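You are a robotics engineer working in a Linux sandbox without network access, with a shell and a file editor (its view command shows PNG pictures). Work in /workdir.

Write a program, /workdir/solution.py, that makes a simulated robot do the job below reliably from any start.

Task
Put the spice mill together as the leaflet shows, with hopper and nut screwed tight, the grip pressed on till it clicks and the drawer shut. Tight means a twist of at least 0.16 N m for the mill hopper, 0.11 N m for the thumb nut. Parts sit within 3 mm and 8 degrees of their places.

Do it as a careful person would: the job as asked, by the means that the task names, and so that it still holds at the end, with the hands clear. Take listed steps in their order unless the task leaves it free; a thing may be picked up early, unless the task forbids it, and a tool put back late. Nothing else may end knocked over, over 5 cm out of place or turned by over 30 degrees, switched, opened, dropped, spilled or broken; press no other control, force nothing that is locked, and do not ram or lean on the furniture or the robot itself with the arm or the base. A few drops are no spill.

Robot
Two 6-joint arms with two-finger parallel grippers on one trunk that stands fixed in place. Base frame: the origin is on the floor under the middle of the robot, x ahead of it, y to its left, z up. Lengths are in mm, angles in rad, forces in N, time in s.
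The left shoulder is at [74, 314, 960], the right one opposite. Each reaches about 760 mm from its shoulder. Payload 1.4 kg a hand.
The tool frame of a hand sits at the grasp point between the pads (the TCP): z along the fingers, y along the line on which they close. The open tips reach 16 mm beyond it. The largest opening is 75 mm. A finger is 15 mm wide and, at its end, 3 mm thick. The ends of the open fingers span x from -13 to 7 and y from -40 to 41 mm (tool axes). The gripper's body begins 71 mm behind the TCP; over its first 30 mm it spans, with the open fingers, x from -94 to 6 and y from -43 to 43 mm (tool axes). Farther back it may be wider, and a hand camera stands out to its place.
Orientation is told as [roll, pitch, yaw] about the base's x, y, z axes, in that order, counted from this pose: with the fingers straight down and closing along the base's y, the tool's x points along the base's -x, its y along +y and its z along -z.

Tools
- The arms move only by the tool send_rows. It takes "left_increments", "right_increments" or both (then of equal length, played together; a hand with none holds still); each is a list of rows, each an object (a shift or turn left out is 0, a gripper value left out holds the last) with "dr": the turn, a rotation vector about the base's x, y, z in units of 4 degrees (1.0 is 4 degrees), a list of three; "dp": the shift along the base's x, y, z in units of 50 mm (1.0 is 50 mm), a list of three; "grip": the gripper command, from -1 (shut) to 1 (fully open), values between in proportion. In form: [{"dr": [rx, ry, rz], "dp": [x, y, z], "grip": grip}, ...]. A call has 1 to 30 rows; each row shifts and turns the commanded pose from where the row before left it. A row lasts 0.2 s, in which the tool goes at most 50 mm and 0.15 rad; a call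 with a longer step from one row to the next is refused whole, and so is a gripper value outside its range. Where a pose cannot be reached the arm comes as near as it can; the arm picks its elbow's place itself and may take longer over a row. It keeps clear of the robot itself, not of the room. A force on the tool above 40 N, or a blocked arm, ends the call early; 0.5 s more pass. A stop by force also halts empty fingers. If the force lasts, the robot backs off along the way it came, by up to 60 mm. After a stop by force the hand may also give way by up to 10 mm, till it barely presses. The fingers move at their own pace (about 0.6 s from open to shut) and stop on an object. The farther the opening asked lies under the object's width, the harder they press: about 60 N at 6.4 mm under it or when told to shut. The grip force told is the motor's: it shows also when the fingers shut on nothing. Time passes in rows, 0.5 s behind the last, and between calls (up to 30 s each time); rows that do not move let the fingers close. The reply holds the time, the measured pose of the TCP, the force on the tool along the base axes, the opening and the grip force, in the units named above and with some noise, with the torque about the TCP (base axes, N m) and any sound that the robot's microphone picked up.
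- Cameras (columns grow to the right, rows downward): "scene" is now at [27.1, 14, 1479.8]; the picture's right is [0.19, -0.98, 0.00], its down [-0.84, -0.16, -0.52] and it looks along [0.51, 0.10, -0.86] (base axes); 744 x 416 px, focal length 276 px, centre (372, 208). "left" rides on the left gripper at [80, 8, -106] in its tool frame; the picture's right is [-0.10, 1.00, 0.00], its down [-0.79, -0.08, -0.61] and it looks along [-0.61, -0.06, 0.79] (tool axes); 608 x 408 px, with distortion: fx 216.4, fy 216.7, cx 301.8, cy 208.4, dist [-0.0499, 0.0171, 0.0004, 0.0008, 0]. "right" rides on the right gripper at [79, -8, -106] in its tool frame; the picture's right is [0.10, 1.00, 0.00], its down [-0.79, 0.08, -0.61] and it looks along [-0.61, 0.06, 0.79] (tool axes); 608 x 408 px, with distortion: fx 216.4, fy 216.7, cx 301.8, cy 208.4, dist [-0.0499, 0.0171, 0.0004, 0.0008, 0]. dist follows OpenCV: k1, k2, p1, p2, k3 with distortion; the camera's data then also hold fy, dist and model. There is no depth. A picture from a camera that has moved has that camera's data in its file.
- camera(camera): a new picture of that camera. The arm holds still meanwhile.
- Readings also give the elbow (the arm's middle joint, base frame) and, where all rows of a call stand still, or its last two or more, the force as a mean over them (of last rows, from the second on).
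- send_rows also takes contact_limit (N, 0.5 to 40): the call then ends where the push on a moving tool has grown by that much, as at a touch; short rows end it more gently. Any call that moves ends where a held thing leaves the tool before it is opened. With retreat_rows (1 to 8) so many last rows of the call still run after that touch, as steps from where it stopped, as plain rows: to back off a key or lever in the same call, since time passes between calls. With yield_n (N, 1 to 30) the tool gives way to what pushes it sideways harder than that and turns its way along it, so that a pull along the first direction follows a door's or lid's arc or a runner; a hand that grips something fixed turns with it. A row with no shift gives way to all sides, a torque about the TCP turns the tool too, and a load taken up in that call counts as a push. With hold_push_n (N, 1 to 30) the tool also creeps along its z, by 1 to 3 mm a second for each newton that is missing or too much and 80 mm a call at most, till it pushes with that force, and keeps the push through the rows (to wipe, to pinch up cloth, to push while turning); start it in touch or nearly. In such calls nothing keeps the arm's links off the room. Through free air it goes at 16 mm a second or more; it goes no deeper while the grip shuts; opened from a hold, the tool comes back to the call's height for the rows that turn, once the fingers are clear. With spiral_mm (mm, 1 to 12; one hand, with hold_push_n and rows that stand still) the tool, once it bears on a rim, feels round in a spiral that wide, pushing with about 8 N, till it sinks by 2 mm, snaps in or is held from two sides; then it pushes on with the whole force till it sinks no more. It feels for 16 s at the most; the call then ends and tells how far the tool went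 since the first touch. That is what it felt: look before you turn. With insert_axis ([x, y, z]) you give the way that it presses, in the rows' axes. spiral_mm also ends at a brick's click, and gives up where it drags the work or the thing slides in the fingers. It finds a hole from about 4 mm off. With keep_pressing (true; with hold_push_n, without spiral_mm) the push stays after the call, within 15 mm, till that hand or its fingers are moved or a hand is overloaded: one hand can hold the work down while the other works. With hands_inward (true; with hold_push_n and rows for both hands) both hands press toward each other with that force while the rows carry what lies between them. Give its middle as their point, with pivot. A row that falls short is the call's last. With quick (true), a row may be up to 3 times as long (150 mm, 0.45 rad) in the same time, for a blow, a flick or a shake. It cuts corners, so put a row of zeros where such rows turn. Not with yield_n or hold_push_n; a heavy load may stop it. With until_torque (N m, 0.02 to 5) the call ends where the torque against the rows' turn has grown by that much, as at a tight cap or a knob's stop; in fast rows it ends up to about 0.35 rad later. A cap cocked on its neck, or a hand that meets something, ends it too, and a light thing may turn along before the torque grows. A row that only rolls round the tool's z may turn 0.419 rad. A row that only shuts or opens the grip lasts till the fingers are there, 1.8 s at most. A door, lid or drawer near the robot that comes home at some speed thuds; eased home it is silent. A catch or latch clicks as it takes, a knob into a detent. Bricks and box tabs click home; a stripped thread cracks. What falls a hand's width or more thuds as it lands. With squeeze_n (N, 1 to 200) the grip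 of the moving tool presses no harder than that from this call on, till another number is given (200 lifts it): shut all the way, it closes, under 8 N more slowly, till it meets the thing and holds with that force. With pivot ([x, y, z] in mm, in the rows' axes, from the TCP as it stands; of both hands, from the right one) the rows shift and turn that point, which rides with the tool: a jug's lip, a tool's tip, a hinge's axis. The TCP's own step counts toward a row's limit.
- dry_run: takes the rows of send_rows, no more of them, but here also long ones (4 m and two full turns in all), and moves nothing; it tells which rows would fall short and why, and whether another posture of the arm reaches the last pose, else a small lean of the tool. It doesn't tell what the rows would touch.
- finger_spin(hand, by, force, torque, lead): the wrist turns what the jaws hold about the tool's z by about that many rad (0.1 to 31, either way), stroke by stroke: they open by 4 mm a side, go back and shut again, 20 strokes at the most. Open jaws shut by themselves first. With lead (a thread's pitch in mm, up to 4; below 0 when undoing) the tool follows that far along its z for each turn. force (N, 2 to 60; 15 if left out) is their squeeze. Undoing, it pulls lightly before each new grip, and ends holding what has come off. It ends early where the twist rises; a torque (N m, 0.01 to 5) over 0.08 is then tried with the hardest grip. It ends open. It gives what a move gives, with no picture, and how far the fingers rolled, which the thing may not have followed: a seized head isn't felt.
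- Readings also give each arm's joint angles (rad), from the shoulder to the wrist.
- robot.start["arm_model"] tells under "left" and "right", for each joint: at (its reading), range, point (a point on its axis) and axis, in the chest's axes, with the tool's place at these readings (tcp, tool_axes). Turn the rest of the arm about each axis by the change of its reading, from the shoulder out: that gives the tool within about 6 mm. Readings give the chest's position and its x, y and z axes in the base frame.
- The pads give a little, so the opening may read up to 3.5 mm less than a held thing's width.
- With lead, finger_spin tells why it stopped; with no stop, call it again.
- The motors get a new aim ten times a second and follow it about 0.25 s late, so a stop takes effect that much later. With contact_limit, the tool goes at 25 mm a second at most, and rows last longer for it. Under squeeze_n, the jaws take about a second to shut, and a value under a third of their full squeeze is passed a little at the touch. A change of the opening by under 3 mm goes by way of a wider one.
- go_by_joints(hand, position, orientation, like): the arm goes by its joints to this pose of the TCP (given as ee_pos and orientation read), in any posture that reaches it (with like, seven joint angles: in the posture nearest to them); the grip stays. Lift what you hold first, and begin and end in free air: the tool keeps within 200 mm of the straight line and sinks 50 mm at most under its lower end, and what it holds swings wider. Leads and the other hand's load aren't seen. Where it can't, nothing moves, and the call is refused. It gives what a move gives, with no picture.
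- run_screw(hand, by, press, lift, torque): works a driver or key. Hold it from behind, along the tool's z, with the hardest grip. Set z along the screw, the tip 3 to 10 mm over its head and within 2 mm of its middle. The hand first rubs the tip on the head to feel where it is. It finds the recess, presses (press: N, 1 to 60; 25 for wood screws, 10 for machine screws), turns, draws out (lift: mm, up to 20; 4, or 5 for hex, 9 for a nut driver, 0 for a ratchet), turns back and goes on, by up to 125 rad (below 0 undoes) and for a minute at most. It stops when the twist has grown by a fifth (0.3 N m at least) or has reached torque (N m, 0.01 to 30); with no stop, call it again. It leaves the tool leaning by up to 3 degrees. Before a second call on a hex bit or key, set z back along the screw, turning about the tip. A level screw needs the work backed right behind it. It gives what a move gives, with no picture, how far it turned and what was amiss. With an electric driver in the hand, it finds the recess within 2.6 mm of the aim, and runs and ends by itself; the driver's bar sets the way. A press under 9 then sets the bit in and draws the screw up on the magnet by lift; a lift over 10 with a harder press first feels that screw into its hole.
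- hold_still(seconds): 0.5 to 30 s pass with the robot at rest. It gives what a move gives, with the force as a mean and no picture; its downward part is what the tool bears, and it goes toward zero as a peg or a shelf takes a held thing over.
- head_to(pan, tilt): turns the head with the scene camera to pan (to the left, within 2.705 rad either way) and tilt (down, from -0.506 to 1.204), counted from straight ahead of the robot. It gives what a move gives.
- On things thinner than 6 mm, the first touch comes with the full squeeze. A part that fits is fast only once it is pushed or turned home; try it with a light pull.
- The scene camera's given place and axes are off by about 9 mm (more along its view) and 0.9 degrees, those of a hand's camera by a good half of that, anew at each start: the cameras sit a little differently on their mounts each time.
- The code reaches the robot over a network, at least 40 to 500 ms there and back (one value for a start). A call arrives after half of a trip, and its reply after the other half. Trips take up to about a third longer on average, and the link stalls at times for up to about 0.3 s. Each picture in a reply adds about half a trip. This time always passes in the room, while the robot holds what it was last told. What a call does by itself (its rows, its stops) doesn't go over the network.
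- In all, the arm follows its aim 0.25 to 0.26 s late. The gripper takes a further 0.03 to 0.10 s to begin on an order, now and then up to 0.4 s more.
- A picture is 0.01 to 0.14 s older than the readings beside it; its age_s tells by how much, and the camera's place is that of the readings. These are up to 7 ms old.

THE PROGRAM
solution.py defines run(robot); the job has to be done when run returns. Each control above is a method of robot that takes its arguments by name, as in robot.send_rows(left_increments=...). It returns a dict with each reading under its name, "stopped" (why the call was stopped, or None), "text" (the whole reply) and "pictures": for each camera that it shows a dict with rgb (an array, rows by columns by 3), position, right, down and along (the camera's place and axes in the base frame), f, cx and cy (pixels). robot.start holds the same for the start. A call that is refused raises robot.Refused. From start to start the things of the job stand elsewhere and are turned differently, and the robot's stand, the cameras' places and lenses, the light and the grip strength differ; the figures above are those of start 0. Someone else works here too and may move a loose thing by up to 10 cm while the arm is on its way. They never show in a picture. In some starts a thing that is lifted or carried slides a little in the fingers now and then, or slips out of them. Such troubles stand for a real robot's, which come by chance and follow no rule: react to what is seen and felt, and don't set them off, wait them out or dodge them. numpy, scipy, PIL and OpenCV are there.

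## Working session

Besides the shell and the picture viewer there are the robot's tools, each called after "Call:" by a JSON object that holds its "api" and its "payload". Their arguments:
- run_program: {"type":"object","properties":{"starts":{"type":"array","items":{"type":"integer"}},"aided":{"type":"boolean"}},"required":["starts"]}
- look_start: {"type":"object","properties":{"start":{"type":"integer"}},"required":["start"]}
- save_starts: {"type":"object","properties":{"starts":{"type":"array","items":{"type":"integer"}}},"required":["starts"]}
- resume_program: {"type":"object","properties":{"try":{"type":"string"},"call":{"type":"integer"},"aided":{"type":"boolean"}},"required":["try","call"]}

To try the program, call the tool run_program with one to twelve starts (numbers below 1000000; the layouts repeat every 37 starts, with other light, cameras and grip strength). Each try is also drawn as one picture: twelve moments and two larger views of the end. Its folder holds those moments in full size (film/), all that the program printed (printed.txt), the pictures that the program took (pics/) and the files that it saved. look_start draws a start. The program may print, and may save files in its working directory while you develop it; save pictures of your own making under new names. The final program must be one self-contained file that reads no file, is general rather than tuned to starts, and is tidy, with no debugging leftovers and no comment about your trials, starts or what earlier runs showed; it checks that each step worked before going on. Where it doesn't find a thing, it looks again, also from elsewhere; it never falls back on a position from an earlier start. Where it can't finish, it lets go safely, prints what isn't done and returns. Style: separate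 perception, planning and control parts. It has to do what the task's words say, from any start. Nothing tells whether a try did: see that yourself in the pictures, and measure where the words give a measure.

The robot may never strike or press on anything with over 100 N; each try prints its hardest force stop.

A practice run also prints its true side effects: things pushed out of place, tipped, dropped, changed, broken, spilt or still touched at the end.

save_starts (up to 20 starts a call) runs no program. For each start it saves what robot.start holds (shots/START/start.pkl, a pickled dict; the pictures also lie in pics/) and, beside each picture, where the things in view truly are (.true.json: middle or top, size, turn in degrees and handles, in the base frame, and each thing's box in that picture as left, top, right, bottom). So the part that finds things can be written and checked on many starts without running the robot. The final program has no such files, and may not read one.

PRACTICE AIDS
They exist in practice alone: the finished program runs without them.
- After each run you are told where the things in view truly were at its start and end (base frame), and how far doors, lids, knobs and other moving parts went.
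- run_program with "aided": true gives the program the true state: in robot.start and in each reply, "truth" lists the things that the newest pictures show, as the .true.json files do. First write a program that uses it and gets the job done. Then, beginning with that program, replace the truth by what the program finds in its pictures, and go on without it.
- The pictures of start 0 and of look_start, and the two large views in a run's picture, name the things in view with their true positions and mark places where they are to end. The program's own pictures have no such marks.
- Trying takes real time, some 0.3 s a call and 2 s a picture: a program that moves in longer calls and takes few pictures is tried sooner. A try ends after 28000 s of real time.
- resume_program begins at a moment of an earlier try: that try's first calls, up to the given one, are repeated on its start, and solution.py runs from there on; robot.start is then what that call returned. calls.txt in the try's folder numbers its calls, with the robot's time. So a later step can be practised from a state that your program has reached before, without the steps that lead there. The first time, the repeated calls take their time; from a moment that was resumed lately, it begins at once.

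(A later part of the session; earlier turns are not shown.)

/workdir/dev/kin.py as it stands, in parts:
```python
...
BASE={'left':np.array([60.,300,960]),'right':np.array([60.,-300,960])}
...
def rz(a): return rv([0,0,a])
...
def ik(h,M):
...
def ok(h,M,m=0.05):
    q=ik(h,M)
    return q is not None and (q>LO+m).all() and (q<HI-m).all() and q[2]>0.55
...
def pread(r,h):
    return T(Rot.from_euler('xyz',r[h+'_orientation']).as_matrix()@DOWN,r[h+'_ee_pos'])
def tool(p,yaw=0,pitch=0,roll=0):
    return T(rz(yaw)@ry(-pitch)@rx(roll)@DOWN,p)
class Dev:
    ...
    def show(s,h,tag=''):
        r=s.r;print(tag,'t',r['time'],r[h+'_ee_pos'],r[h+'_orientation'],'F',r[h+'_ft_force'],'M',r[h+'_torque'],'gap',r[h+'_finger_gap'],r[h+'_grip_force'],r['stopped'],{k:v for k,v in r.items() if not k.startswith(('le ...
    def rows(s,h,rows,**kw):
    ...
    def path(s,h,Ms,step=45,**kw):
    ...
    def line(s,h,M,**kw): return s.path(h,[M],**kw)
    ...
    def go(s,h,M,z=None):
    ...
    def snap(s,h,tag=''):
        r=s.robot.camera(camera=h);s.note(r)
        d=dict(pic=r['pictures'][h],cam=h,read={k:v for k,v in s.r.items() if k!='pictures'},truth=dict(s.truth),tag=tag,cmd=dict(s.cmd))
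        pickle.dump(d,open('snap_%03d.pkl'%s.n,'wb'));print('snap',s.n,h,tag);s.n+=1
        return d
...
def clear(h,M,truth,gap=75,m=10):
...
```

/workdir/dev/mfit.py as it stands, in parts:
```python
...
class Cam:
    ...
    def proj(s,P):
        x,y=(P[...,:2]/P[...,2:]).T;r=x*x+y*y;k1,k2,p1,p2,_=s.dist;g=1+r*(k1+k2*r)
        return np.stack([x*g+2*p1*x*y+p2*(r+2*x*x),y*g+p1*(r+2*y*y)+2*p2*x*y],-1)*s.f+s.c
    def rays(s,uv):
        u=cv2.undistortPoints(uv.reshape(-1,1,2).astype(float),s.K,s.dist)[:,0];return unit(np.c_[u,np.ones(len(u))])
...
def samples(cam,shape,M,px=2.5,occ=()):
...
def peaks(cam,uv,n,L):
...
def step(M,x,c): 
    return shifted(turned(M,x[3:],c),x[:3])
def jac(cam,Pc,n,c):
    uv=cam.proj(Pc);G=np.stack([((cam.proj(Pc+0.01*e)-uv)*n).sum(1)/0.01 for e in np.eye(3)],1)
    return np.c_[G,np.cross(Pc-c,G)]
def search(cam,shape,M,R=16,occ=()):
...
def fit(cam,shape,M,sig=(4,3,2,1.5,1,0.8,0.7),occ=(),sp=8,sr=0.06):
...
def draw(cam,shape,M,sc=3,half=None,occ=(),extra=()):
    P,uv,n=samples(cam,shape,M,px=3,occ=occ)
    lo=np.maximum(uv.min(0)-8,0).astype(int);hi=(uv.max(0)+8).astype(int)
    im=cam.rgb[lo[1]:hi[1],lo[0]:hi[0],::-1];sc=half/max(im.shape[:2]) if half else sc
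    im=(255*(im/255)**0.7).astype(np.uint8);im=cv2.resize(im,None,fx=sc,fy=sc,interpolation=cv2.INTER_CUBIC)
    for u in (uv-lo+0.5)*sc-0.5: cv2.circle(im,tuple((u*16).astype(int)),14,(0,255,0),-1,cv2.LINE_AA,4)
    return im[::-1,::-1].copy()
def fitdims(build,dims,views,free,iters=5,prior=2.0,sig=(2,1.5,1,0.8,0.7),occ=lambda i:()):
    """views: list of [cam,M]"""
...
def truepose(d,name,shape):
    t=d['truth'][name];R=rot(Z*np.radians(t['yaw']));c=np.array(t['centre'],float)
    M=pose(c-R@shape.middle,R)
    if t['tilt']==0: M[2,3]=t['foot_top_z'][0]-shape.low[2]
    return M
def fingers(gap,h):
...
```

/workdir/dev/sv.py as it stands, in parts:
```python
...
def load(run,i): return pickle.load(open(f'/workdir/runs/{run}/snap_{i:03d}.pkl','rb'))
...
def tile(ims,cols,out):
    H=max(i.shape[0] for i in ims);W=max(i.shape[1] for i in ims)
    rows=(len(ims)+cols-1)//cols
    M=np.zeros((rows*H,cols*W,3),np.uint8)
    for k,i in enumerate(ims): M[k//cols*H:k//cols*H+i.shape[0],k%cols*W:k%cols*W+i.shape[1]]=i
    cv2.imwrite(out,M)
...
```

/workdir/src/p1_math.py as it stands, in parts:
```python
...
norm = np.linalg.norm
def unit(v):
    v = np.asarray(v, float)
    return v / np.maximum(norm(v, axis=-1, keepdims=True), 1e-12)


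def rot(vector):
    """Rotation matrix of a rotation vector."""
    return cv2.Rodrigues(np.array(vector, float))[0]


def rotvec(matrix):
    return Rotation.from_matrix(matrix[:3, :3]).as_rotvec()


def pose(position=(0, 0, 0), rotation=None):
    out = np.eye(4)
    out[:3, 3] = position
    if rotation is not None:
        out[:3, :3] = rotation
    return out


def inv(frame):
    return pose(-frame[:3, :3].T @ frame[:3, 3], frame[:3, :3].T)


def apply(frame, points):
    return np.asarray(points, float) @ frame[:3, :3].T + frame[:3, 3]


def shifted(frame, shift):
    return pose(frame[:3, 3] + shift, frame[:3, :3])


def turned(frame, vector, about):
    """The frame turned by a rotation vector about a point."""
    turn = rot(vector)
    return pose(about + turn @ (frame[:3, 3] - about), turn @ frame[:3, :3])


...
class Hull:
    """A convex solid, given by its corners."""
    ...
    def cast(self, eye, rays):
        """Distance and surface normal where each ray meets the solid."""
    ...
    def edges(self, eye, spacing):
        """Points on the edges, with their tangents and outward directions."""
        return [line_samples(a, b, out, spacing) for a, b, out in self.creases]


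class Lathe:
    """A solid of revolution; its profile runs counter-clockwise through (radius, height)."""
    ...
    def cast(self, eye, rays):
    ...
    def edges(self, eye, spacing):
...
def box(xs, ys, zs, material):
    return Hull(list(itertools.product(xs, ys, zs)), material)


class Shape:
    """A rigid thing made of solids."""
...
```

View /workdir/v/a.png

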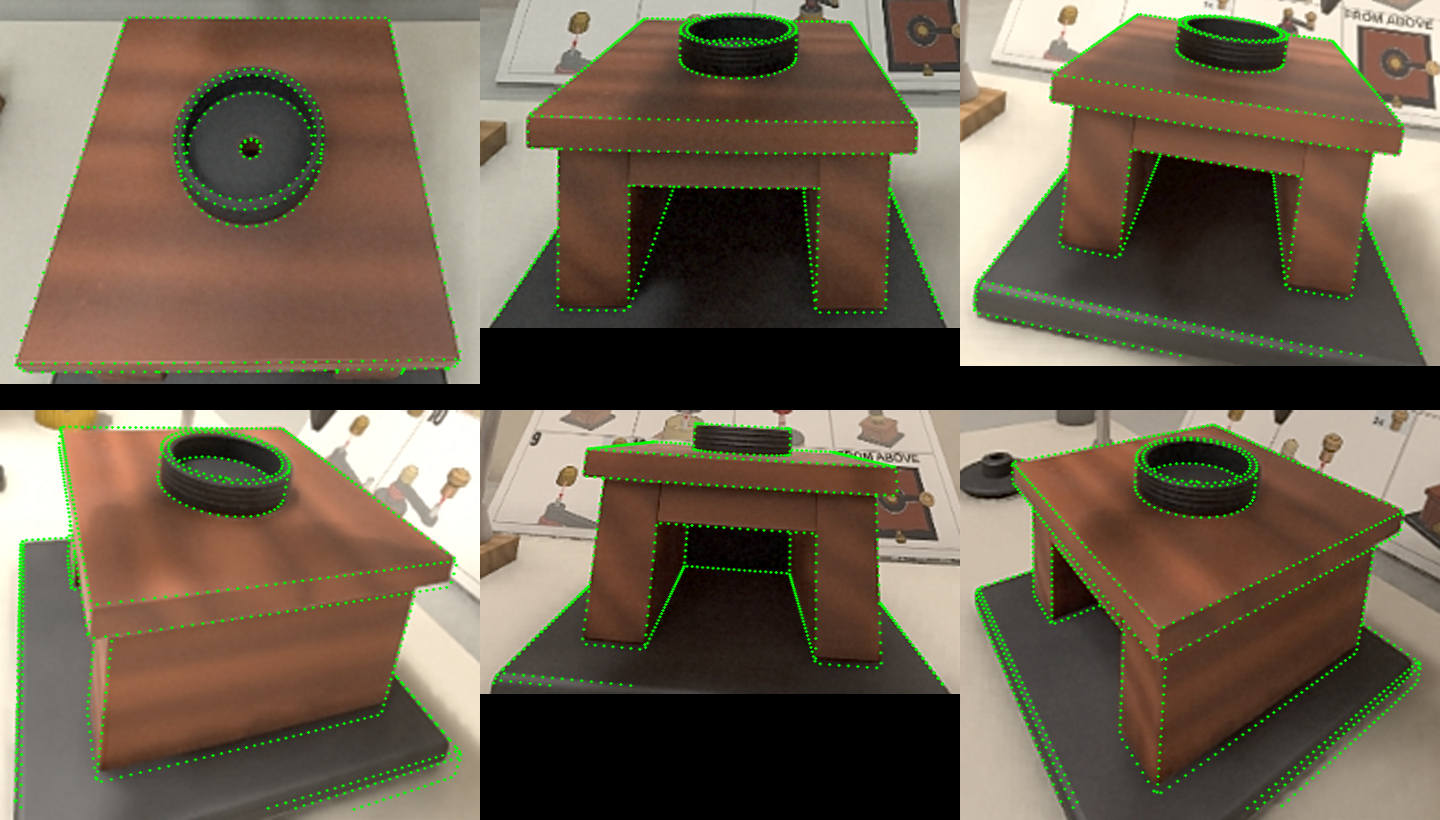

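```bash
cd /workdir/dev; cat > m_case.py <<'E'
from mfit import *
import pickle
def case(d):
    base=box((-d['bx'],d['bx']),(-d['bf'],d['bb']),(d['z0'],d['bh']),1)
    ys=(-d['l'],d['l'])
    return Shape(base,
      box((-d['w'],-d['o']),ys,(d['bh'],d['h']),2),box((d['o'],d['w']),ys,(d['bh'],d['h']),2),
      box((-d['o'],d['o']),ys,(d['oh'],d['h']),2),box((-d['o'],d['o']),(d['back'],d['l']),(d['bh'],d['oh']),2),
      box((-d['t'],d['t']),(-d['tf'],d['tf']),(d['h'],d['th']),2),
      Lathe([(d['hole'],d['th']),(d['ro'],d['th']),(d['ro'],d['sh']),(d['ri'],d['sh']),(d['ri'],d['fl']),(d['hole'],d['fl'])],1))
dims=dict(bx=69,bf=69,bb=69,z0=0,bh=12,w=51,o=29,l=51,h=67,oh=53,back=42,t=57,tf=57,th=76,ro=24,ri=21.5,fl=77,hole=3.3,sh=88)
if __name__=='__main__':
    sh=case(dims);V=[];O=[];DD=[]
    for run,idx in (('007_start31',[10,14,15,16,37,38,39]),('007_start32',[9,12,13,38,41,42])):
        for i in idx:
            d=load(run,i);cam=Cam(d['pic']);M=inv(cam.pose)@truepose(d,'spice mill case',sh);occ=fingers(75,d['cam'])
            best=None
            for r in ([0,0,0],[0,0,.07],[0,0,-.07],[0.06,0,0],[-0.06,0,0],[0,.06,0],[0,-.06,0]):
                M1=turned(M,r,apply(M,sh.middle));M1=search(cam,sh,M1,occ=occ,R=22);M1,q=fit(cam,sh,M1,sig=(6,5,4,3,3),occ=occ,sp=20,sr=0.1)
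                if best is None or q>best[0]: best=q,M1
            V.append([cam,best[1]]);O.append(occ);DD.append(d)
    for rep in range(3): dims=fitdims(case,dims,V,[k for k in dims if k not in('back','bev','sh','t')],sig=[(4,4,4,3,3,3),(2,2,2,1.5,1.5),(1,.8,.7)][rep],occ=lambda i:O[i],prior=10)
    sh=case(dims)
    tile([draw(V[i][0],sh,V[i][1],half=480,occ=O[i]) for i in (2,6,11)],3,'/workdir/v/a.png')
E
time python3 m_case.py
```

```text
bx=67.82(0.29) bf=73.12(0.37) bb=61.30(1.25) z0=5.02(0.68) bh=13.86(0.42) w=50.68(0.25) o=29.06(0.21) l=50.09(0.29) h=66.69(0.29) oh=52.60(0.42) tf=56.38(0.29) th=76.66(0.20) ro=23.11(0.20) ri=23.01(0.18) fl=76.33(0.28) hole=2.05(0.47)
bx=67.80(0.15) bf=73.13(0.19) bb=61.63(0.65) z0=4.59(0.35) bh=13.81(0.22) w=50.88(0.13) o=28.97(0.11) l=50.48(0.15) h=66.82(0.15) oh=52.51(0.21) tf=56.52(0.15) th=76.54(0.10) ro=24.06(0.09) ri=22.94(0.11) fl=76.53(10.00) hole=3.14(0.31)
bx=67.96(0.07) bf=73.35(0.09) bb=62.03(0.31) z0=4.56(0.17) bh=13.72(0.11) w=50.88(0.06) o=28.97(0.05) l=50.73(0.07) h=67.04(0.07) oh=52.62(0.10) tf=56.76(0.07) th=76.56(0.05) ro=24.36(0.04) ri=23.73(0.06) fl=75.93(0.11) hole=3.39(0.12)
real	0m51.065s
user	0m50.419s
sys	0m0.788s
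```

View /workdir/v/a.png

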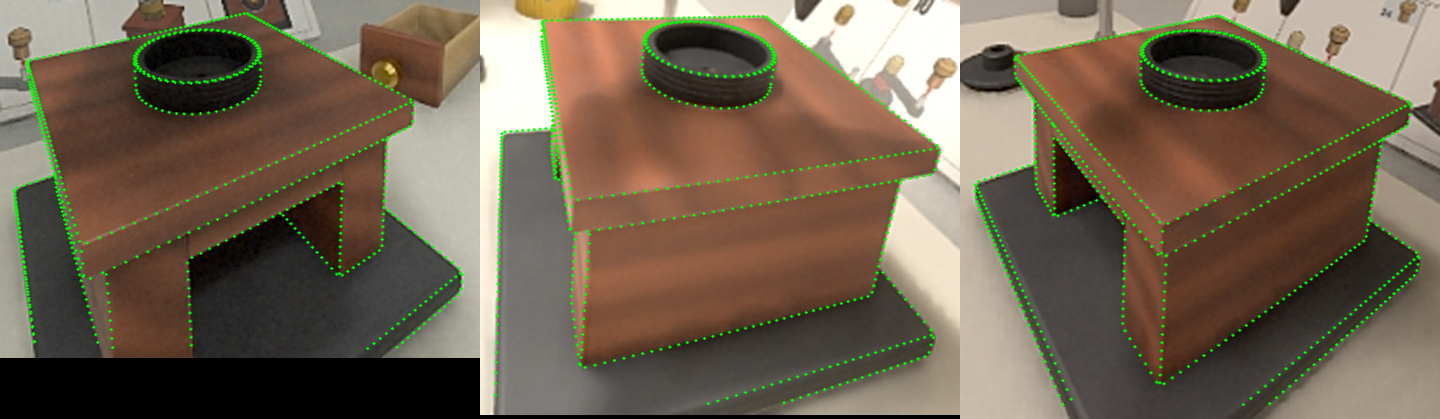

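```bash
cd /workdir/dev; cat > m_all.py <<'E'
from mfit import *
def case(d):
    c=d['bev']
    base=Hull([[sx*(d['bx']-a),(d['bb']-b if sy>0 else b-d['bf']),z] for sx in(-1,1) for sy in(-1,1) for a,b,z in((c,c,d['z0']),(0,c,c+d['z0']),(c,0,c+d['z0']),(0,c,d['bh']-c),(c,0,d['bh']-c),(c,c,d['bh']))],1)
    ys=(-d['l'],d['l'])
    return Shape(base,
      box((-d['w'],-d['o']),ys,(d['bh'],d['h']),2),box((d['o'],d['w']),ys,(d['bh'],d['h']),2),
      box((-d['o'],d['o']),ys,(d['oh'],d['h']),2),box((-d['o'],d['o']),(d['back'],d['l']),(d['bh'],d['oh']),2),
      box((-d['t'],d['t']),(-d['tf'],d['tf']),(d['h'],d['th']),2),
      Lathe([(d['hole'],d['th']),(d['ro'],d['th']),(d['ro'],d['sh']),(d['ri'],d['sh']),(d['ri'],d['fl']),(d['hole'],d['fl'])],1))
def ring(d): return Shape(Lathe([(d['rb'],0),(d['r'],0),(d['r'],d['h']),(d['ri'],d['h'])],1))
def hopper(d): return Shape(Lathe([(d['rs'],0),(d['rb'],0),(d['rb'],d['hb']),(d['r'],d['hb']+0.5),(d['r'],d['h']),(d['ri'],d['h']),(d['ri'],d['f1']),(d['rh'],d['f2']),(d['rh'],d['f3']),(d['rs'],d['f3'])],1))
def cover(d): return Shape(Lathe([(d['hole'],0),(d['rp'],0),(d['rp'],d['hp']),(d['r'],d['hp']),(d['r'],d['h1']),(d['rb'],d['h2']),(d['rb'],d['h']),(d['hole'],d['h'])],1))
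def collar(d): return Shape(Lathe([(d['hole'],0),(d['r'],0),(d['r'],d['h']),(d['hole'],d['h'])],1))
def nut(d): return Shape(Lathe([(3.5,0),(d['r'],0),(d['r'],d['h1']),(d['r2'],d['h2']),(0,d['h']),(0,10),(3.5,10)],1))
def grip(d): return Shape(Lathe([(4,0),(d['rs'],0),(d['rs'],d['hs']),(d['r'],d['h0']),(d['r'],d['h1']),(d['r2'],d['h2']),(0,d['h']),(0,17),(4,17)],1))
def crank(d):
    q=d['sq'];L=d['L'];r=d['r']
    return Shape(Lathe([(0,0),(r,0),(r,d['h']),(0,d['h'])],1),box((-q,q),(-q,q),(1,d['h']+0.05),2),box((r-2,L-d['r2']+2),(-d['w'],d['w']),(d['a0'],d['a1']),1),
       Lathe([(0,d['e0']),(d['r2'],d['e0']),(d['r2'],d['e1']),(0,d['e1'])],1,pose([L,0,0])),Lathe([(0,d['e1']),(d['rp'],d['e1']),(d['rp'],d['hp']),(0,d['hp'])],3,pose([L,0,0])))
def drawer(d):
    w,t,L,h=d['w'],d['t'],d['L'],d['h'];f=d['f']
    return Shape(box((-w,-w+t),(0,L),(0,h),1),box((w-t,w),(0,L),(0,h),1),box((-w+t,w-t),(0,d['t0']),(0,h),1),box((-w+t,w-t),(L-t,L),(0,h),1),box((-w+t,w-t),(d['t0'],L-t),(0,d['fl']),1),
       box((-d['fw'],d['fw']),(-f,0),(0,d['fh']),2),Lathe([(0,0),(d['ks'],0),(d['ks'],d['k0']),(d['kr'],d['k1']),(d['kr'],d['k2']),(d['ke'],d['k3']),(0,d['k3'])],3,pose([0,-f,d['kz']],rot(X*np.pi/2))))
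def spindle(d):
    q=d['sq'];b=d['b']
    return Shape(Lathe([(0,d['z0']),(d['rc'],d['z0']),(d['rc'],d['zc0']),(d['rt'],d['zc']),(d['r'],d['zc']),(d['r'],d['zs']),(0,d['zs'])],1),box((-q,q),(-q,q),(d['zs'],d['zq']),1),Lathe([(0,d['zq']),(d['rth'],d['zq']),(d['rth'],113),(0,113)],1),box((-b,b),(-b,b),(d['b0'],d['z0']),2))
A,B='007_start31','007_start32'
JOBS={
'case':('spice mill case',case,dict(bev=1.4,bx=70,bf=76,bb=64,z0=1,bh=12,w=52,o=29.6,l=52,h=66.5,oh=52,back=44,t=58,tf=58,th=76,ro=24.7,ri=21.6,fl=77,hole=3.4,sh=88),['bev','sh','t'],[(A,[10,11,12,14,15,16,37,38,39]),(B,[9,10,11,12,13,14,38,39,40,41,42])]),
'ring':('ring burr',ring,dict(r=21,h=24,ri=17.5,rb=16),['r'],[(A,[17,18]),(B,[15,16])]),
'hopper':('mill hopper',hopper,dict(r=29,h=50,ri=25.5,rb=28.5,hb=18,f1=32,f2=26,f3=14,rh=18,rs=25),['r','rs'],[(A,[28,29,30]),(B,[25,26,27])]),
'cover':('hopper cover',cover,dict(r=29,h=21,hole=5.5,rp=25,hp=5,h1=8,h2=10,rb=11),['r','h'],[(A,[22,23,24]),(B,[19,20,21])]),
'collar':('thrust collar',collar,dict(r=14.6,h=11,hole=5.5),['r'],[(B,[22,23,24])]),
'nut':('thumb nut',nut,dict(r=11.6,h=21,h1=14.5,r2=8.5,h2=19),['r'],[(B,[28,29,30])]),
'grip':('crank grip',grip,dict(r=14,h=39,rs=9,hs=21,h0=24,h1=33,r2=7,h2=37.5),['r'],[(A,[48,49,50]),(B,[49,50,51])]),
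'crank':('mill crank',crank,dict(L=70,r=11,h=14,sq=3.9,r2=10,w=6,a0=2,a1=11,e0=1,e1=12,rp=3.8,hp=28),['r'],[(B,[46,47,48])]),
'drawer':('spice drawer',drawer,dict(w=27,t=4,t0=4,L=90,h=38,fl=4,f=7,fw=29,fh=44,ks=4,k0=8,k1=10,k2=16,k3=20,kr=9,ke=6,kz=22),['fw'],[(A,[40,41]),(B,[43,44,45])]),
'spindle':('burr spindle',spindle,dict(z0=8,rc=14,zc0=10,rt=7.5,zc=28,r=5.3,zs=90,sq=3.6,zq=103,rth=3,b=22,b0=-6),['b0'],[(A,[19,20,21]),(B,[17,18])]),
}
if __name__=='__main__':
  ims=[]
  for key in sys.argv[2:]:
    name,build,dims,fixed,src=JOBS[key];sh=build(dims);V=[];O=[]
    for run,idx in src:
        for i in idx:
            d=load(run,i);cam=Cam(d['pic']);W=truepose(d,name,sh);occ=fingers(75,d['cam'])
            if key=='spindle': W[2,3]=758
            M=inv(cam.pose)@W;best=None;c=apply(M,sh.middle)
            for k in (0.88,0.94,1,1.06,1.12):
              for r in ([0,0,0],[0,0,.07],[0,0,-.07]):
                M1=turned(M,r,c);M1=shifted(M1,c*(k-1));M1=search(cam,sh,M1,occ=occ,R=45 if key!='case' else 20);M1,q=fit(cam,sh,M1,sig=(3,3,2,1.5),occ=occ,sp=10,sr=0.06)
                if best is None or q>best[0]: best=q,M1
            V.append([cam,best[1]]);O.append(occ)
    print(key)
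    for rep in range(2): dims=fitdims(build,dims,V,[k for k in dims if k not in fixed],sig=[(3,2,2,2,1.5,1.5),(1.2,1,1,.8,.7)][rep],occ=lambda i:O[i],prior=2)
    sh=build(dims)
    ims+=[draw(V[i][0],sh,V[i][1],half=290,occ=O[i]) for i in range(len(V))][-5:] if key!='case' else []
  tile(ims,5,sys.argv[1])
E
(python3 m_all.py ../v/a.png ring hopper cover collar nut grip > o1.txt &  python3 m_all.py ../v/b.png crank drawer spindle case > o2.txt; wait); cat o1.txt o2.txt | awk 'NR%3!=2'
```

```text
ring
h=23.15(0.12) ri=17.38(0.05) rb=14.20(0.19)
hopper
h=48.50(0.14) ri=25.97(0.02) rb=28.82(0.06) hb=12.92(0.65) f1=29.45(0.14) f2=23.36(0.15) f3=10.01(0.19) rh=17.98(0.04)
cover
hole=5.47(0.06) rp=22.11(0.17) hp=7.78(0.07) h1=7.68(0.11) h2=10.15(0.09) rb=10.63(0.03)
collar
h=9.86(0.10) hole=5.44(0.08)
nut
h=21.00(2.00) h1=12.79(0.47) r2=8.89(0.12) h2=18.07(0.28)
grip
h=39.00(2.00) rs=8.91(0.05) hs=19.85(0.17) h0=23.95(0.18) h1=34.03(0.22) r2=8.27(0.09) h2=38.95(0.19)
crank
L=69.50(0.57) h=13.91(0.23) sq=3.61(0.09) r2=9.96(0.12) w=5.58(0.07) a0=0.84(0.24) a1=9.30(0.23) e0=0.31(0.41) e1=10.19(0.35) rp=3.89(0.09) hp=27.28(0.38)
drawer
w=28.25(0.09) t=-0.02(0.04) t0=0.90(0.09) L=88.26(0.27) h=39.18(0.14) fl=3.09(0.17) f=8.69(0.09) fh=45.29(0.15) ks=4.11(1.71) k0=7.29(1.73) k1=12.32(0.22) k2=19.82(0.19) k3=22.09(0.78) kr=8.93(0.13) ke=6.30(1.13) kz=22.61(0.18)
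spindle
z0=7.52(0.91) rc=13.94(0.15) zc0=11.77(0.89) rt=7.14(0.09) zc=27.68(0.76) r=5.08(0.06) zs=88.26(0.30) sq=3.14(0.06) zq=102.12(0.20) rth=2.91(0.07) b=22.24(0.21)
case
bx=69.65(0.06) bf=74.67(0.08) bb=64.15(0.27) z0=2.22(0.14) bh=12.67(0.08) w=51.89(0.05) o=29.41(0.04) l=51.63(0.07) h=66.51(0.06) oh=51.91(0.08) back=38.88(0.64) tf=57.72(0.07) th=76.19(0.04) ro=24.75(0.04) ri=21.76(0.05) fl=76.46(0.09) hole=3.40(0.10)
```

View /workdir/v/a.png

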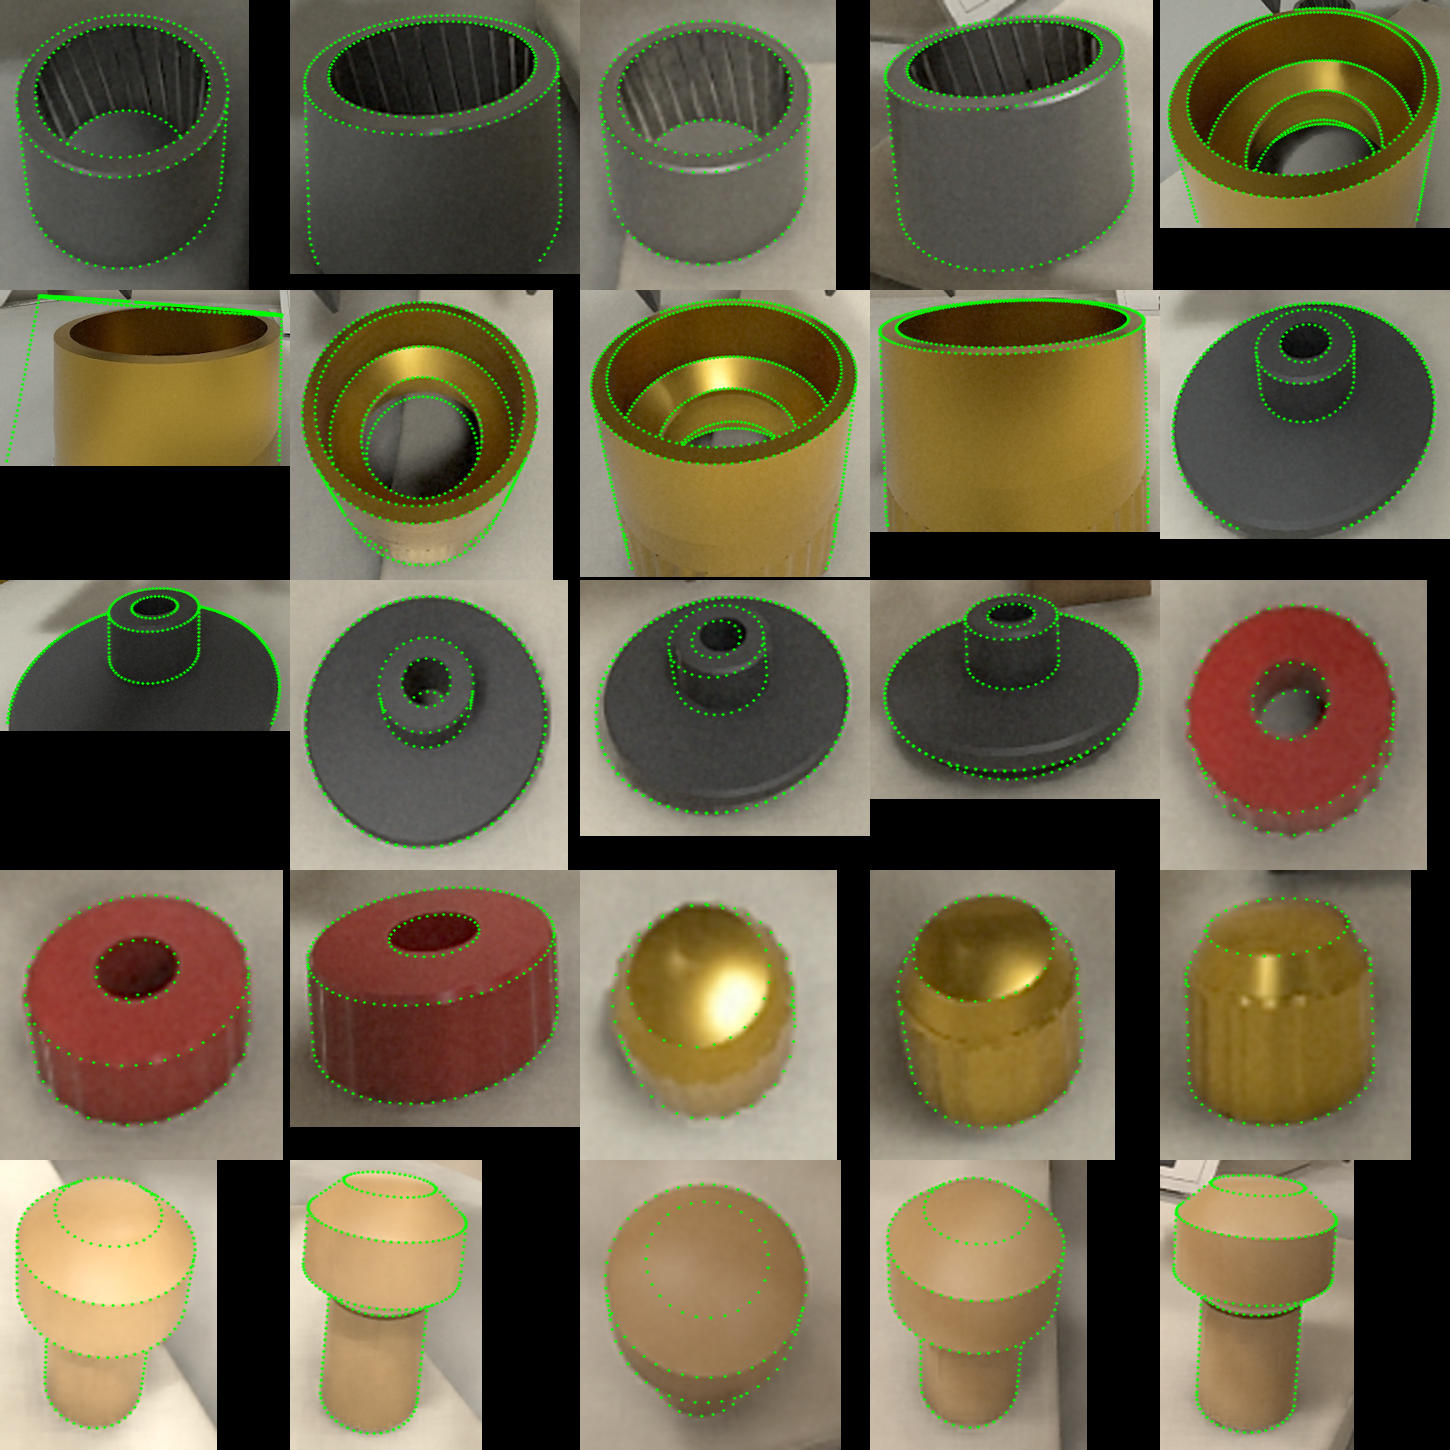

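View /workdir/v/b.png

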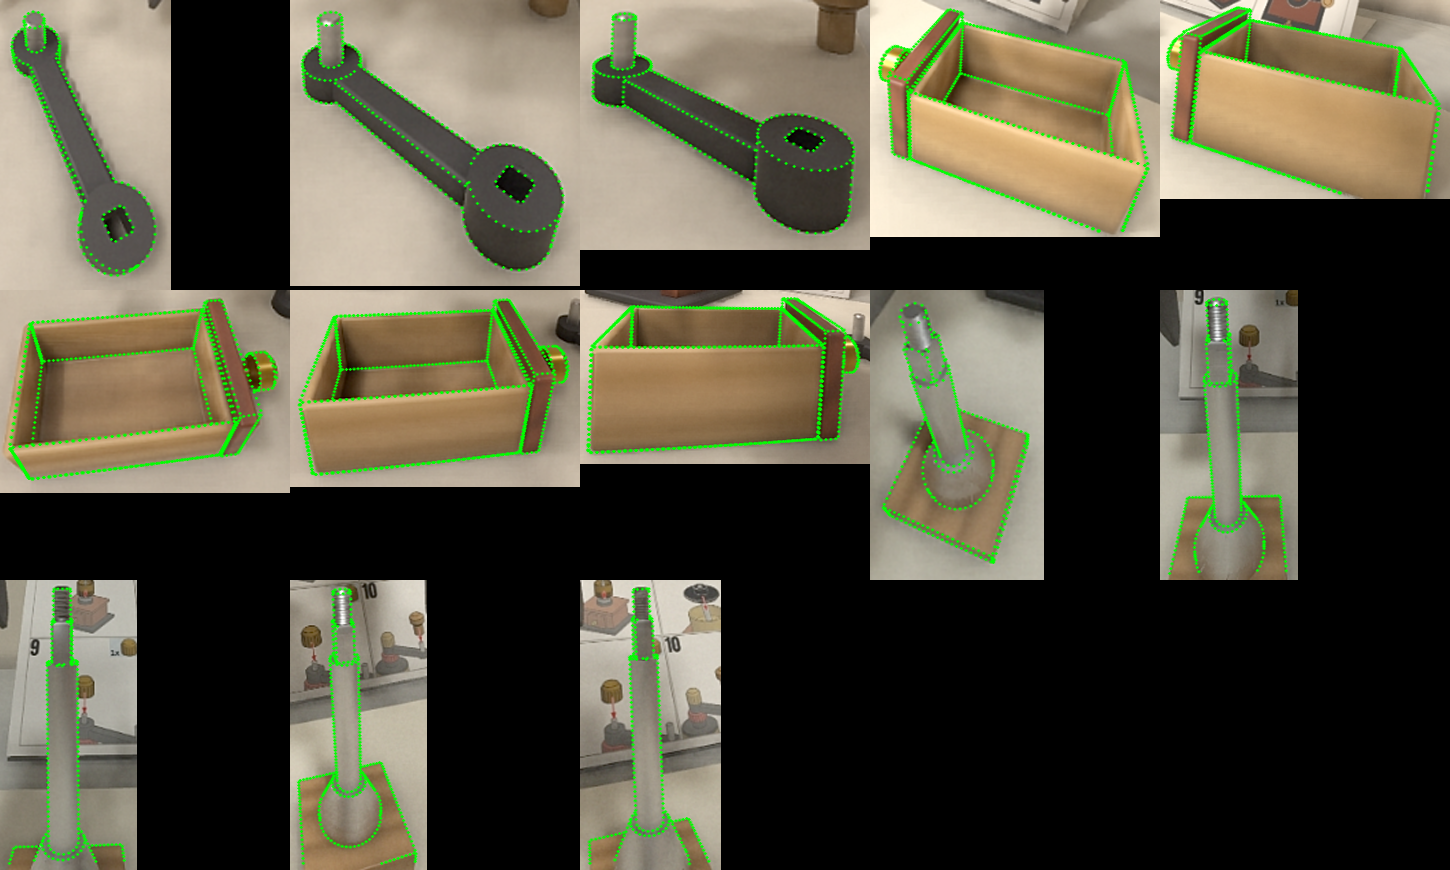

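```bash
cd /workdir/dev; cat > m_fing.py <<'E'
from mfit import *
import pickle
def hand(d,gap):
    so=[]
    zs=[d['z0'],d['z1'],-20,-48]
    for s in(-1,1):
        lv=[[(d['xf%d'%i],s*(gap/2+d['y%d'%i]),z),(d['xb%d'%i],s*(gap/2+d['y%d'%i]),z),(d['xf%d'%i],s*(gap/2+d['t%d'%i]),z),(d['xb%d'%i],s*(gap/2+d['t0']),z)] for i,z in enumerate(zs)]
        for a,b in zip(lv,lv[1:]): so.append(Hull(a+b,1))
    return Shape(*so)
dims=dict(z0=16,z1=2,xf0=6,xf1=6,xf2=6,xf3=6,xb0=-2,xb1=-13,xb2=-31,xb3=-58,y0=0,y1=0,y2=0,y3=0,t0=2.5,t1=6,t2=14,t3=24)
def mount(h):
    k=-0.098 if h=='left' else 0.098
    return pose([79.6,-k*81,-105.9],rot(Z*-k)@rot(Y*-0.6595)@np.array([[0,-1,0],[1,0,0],[0,0,1.]]))
def silh(cam,sh,M):
    P,uv,n=samples(cam,sh,M,px=2)
    a=cast([(sh,M)],cam.rays(uv+n))[3];b=cast([(sh,M)],cam.rays(uv-n))[3]
    k=(a!=b)&(P[:,2]>-45);return P[k],uv[k],n[k]
if __name__=='__main__':
    from kin import pread
    for h in('left','right'):
        Ms=[]
        for s in range(37):
            d=pickle.load(open(f'../shots/{s}/start.pkl','rb'));Ms.append(inv(pread(d,h))@Cam(d['pictures'][h]).pose)
        print(np.mean(Ms,0)[:3].round(4).tolist(),np.abs(np.mean(Ms,0)-mount(h)).max())
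    G=[]
    for run,h,idx in (('007_start31','left',range(1,6)),('007_start31','right',range(31,36)),('007_start32','left',range(1,6)),('007_start32','right',range(31,36))):
        G.append([h,inv(mount(h)),[(Cam(load(run,i)['pic']),load(run,i)['read'][h+'_finger_gap']) for i in list(idx)[:4]]])
    print([g for c,g in G[0][2]])
    for s in range(37):
        d=pickle.load(open(f'../shots/{s}/start.pkl','rb'))
        for h in('left','right'): G.append([h,inv(mount(h)),[(Cam(d['pictures'][h]),d[h+'_finger_gap'])]])
    free=[k for k in dims if k not in('z1',)];d0=dict(dims)
    for it,s_ in enumerate((6,5,4,3,2,2,1.5,1,1,.8,.7,.7)):
        H=np.eye(len(free))/9;g=np.array([d0[k]-dims[k] for k in free])/9;cache={};res=[]
        for grp in G:
            h,M,views=grp;N=inv(mount(h));c=inv(N)@[0,0,0,1];c=np.zeros(3);JJ=[];DD=[];WW=[];mm=[]
            for cam,gap in views:
                gap=round(gap)
                if gap not in cache:
                    def dense(s):
                        E=[e for so in s.solids for e in so.edges(0,0.25)];Q=np.vstack([e[0] for e in E]);return Q,np.vstack([e[1] for e in E]),cKDTree(Q)
                    cache[gap]=hand(dims,gap),dense(hand(dims,gap)),[dense(hand({**dims,k:dims[k]+.05},gap)) for k in free]
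                sh,de,al=cache[gap];P,uv,n=silh(cam,sh,M);d,st=peaks(cam,uv,n,int(2.5*s_+1.5))
                w=st*np.exp(-d*d/2/s_**2);W=w.sum(1);m=(w*d).sum(1)/(W+1e-9);W=W/(W+0.15)/s_**2/3
                J=jac(cam,apply(M,P),n,c)
                def near(e):
                    Q,Tq,t=e;j=t.query(P)[1];return Q[j]+Tq[j]*((P-Q[j])*Tq[j]).sum(1)[:,None]
                Q0=near(de);DD.append(np.array([(((near(a)-Q0)@M[:3,:3].T)*J[:,:3]).sum(1)/.05 for a in al]).T);JJ.append(J);WW.append(W);mm.append(m)
            J,D,W,m=np.vstack(JJ),np.vstack(DD),np.hstack(WW),np.hstack(mm);E=M@inv(N);x0=np.r_[E[:3,3],rotvec(E)];I=np.diag([3.**-2]*3+[0.005**-2]*3)
            A=J.T@(J*W[:,None])+I;B=J.T@(D*W[:,None]);Ai=np.linalg.inv(A);b=J.T@(W*m)-I@x0
            H+=D.T@(D*W[:,None])-B.T@Ai@B;g+=D.T@(W*m)-B.T@Ai@b;res.append((Ai,B,b,x0,np.sqrt((W*m*m).sum()/W.sum())))
        x=np.linalg.solve(H,g)*(it>1)
        for k,dx in zip(free,x): dims[k]+=dx
        for grp,(Ai,B,b,_,_) in zip(G,res): grp[1]=step(grp[1],Ai@(b-B@x),np.zeros(3))
    print({k:round(float(v),2) for k,v in dims.items()})
    X0=np.array([r[3] for r in res]);print(X0.mean(0),X0.std(0),np.degrees(X0.std(0)[3:]),np.median([r[4] for r in res]));print(X0[:4]);print(X0[4+62:4+66])
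    tile([draw(c,hand(dims,g),G[k][1],half=480) for k in(0,1) for c,g in G[k][2][::3]]+[draw(G[k][2][0][0],hand(dims,75),G[k][1],half=480) for k in (8,15)],3,'../v/a.png')
E
time python3 m_fing.py
```

```text
[[-0.0977, -0.7871, -0.6091, 79.5487], [0.9952, -0.0772, -0.0599, 7.8689], [0.0002, -0.612, 0.7908, -105.9862]] 0.08619677432753292
[[0.0974, -0.7871, -0.609, 79.5786], [0.9952, 0.0772, 0.0594, -7.8059], [0.0002, -0.6119, 0.7909, -105.5032]] 0.3967857533896222
[75.1, 55.1, 35.1, 15.2]
{'z0': 12.03, 'z1': 2.0, 'xf0': 5.72, 'xf1': 5.73, 'xf2': 7.89, 'xf3': 6.32, 'xb0': -4.27, 'xb1': -13.53, 'xb2': -32.31, 'xb3': -58.18, 'y0': -0.0, 'y1': -0.19, 'y2': 0.81, 'y3': 2.74, 't0': 2.97, 't1': 4.55, 't2': 7.36, 't3': 21.14}
[ 0.1  -2.64  3.44  0.   -0.   -0.  ] [2.76 2.87 6.01 0.   0.   0.  ] [0.15 0.12 0.24] 0.26203510962641796
[[ 3.39 -3.26 -2.03  0.   -0.   -0.  ]
 [-1.59 -5.27  9.51 -0.   -0.   -0.  ]
 [-0.11 -3.95  5.39 -0.   -0.01 -0.01]
 [ 4.69 -4.23 15.37 -0.   -0.    0.  ]]
[[ 2.98 -3.22 -1.82  0.   -0.   -0.  ]
 [-1.49 -4.9   9.38  0.   -0.   -0.  ]
 [-0.85 -3.57  5.31  0.   -0.   -0.01]
 [ 4.18 -3.53 14.98  0.    0.   -0.  ]]
real	0m20.012s
user	0m19.500s
sys	0m0.485s
```

View /workdir/v/a.png

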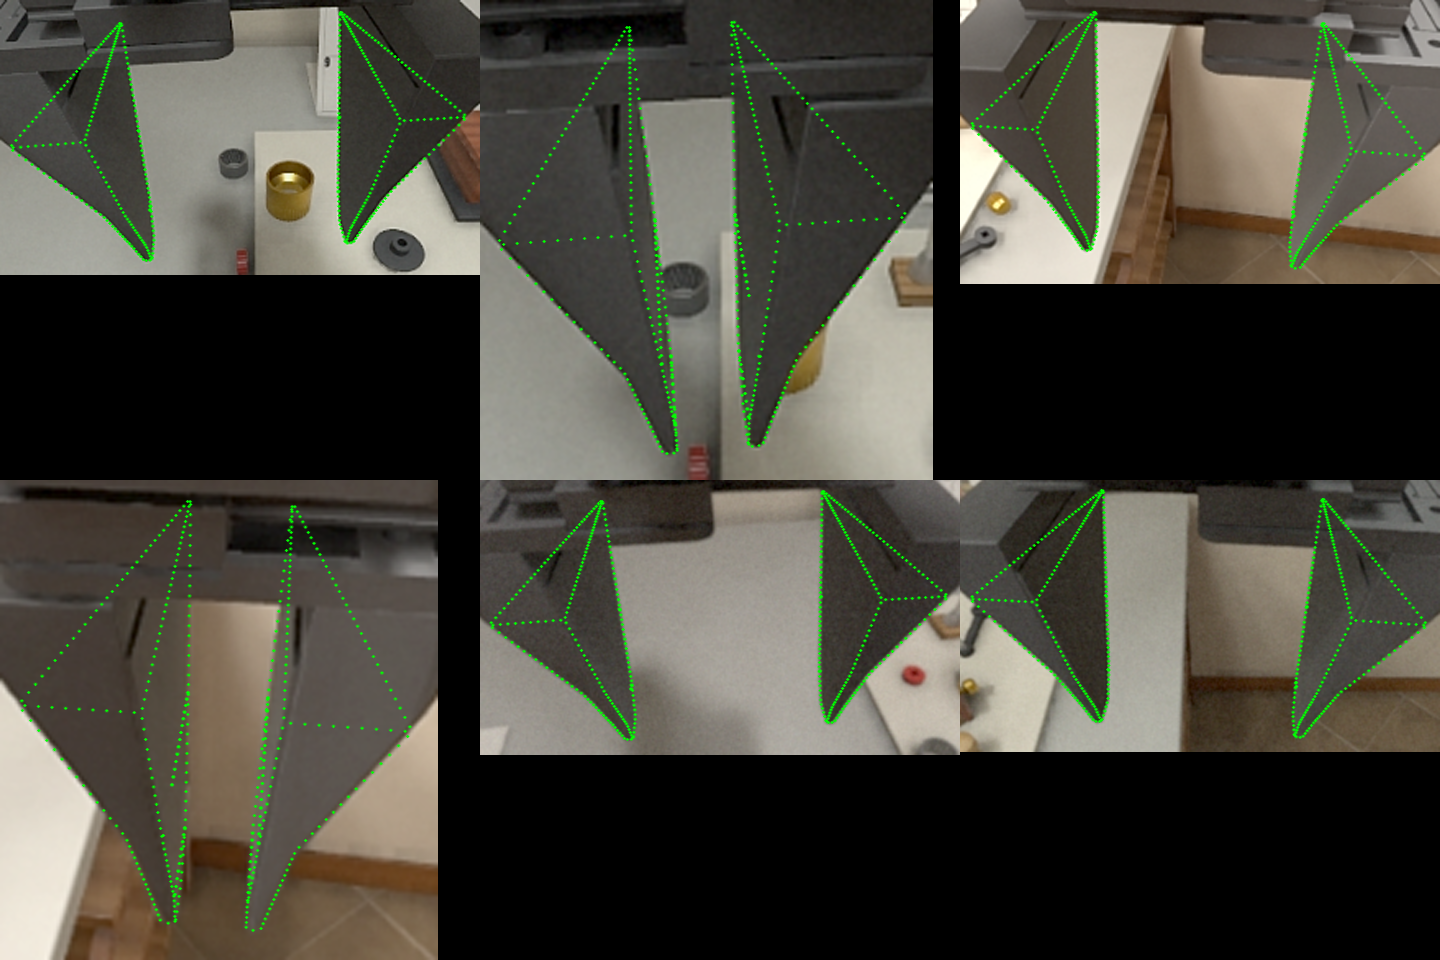

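```bash
cd /workdir; cat > solution.py <<'E'
import sys; sys.path.insert(0,'/workdir/dev')
from kin import *
import mfit
def run(robot):
    D=Dev(robot);rng=np.random.default_rng(1)
    park={'left':tool([250,450,1000]),'right':tool([250,-450,1000])}
    for h in park: D.go(h,park[h])
    D.snap('scene')
    t=D.truth;c=np.array(t['spice mill case']['centre'])
    pts=c+np.array([[x,y,z] for x in(-60,0,60) for y in(-60,0,60) for z in(-40,35)])
    for h in('left','right'):
        n=0;occ=mfit.fingers(75,h);cam=mfit.Cam(robot.start['pictures'][h])
        for k in range(100000):
            p=np.array([rng.uniform(250,600),c[1]+rng.uniform(-300,300),rng.uniform(790,1000)])
            az=np.arctan2(*(p-BASE[h])[1::-1])
            M=tool(p,az+rng.uniform(-1.8,1.8),rng.choice([0,rng.uniform(-0.2,0.7)]))
            if not ok(h,M) or not clear(h,M,t,m=25) or ik(h,M)[0]*(1 if h=='left' else -1)>0.3: continue
            P=mfit.apply(occ[0][1]@inv(M),pts)
            if P[:,2].min()<60: continue
            uv=cam.proj(P);v=(uv[:,0]>5)&(uv[:,0]<603)&(uv[:,1]>5)&(uv[:,1]<400)&np.isinf(mfit.cast(occ,mfit.unit(P))[0])&(np.abs(P[:,0])<1.5*P[:,2])
            if v.mean()<0.85 or np.linalg.norm(P.mean(0))>330: continue
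            D.go(h,M,z=950);D.snap(h,'case');n+=1
            if n%4==0:
                for d in ([6,0,0,0],[0,6,0,0],[-6,-6,0,0.1],[0,0,0,-0.1]):
                    N=D.cmd[h].copy();N[:3,3]+=d[:3];N[:3,:3]=rz(d[3])@N[:3,:3];D.line(h,N);D.snap(h,'case')
            if n==14: break
        D.go(h,park[h],z=950)
E
```

```text
(no output)
```

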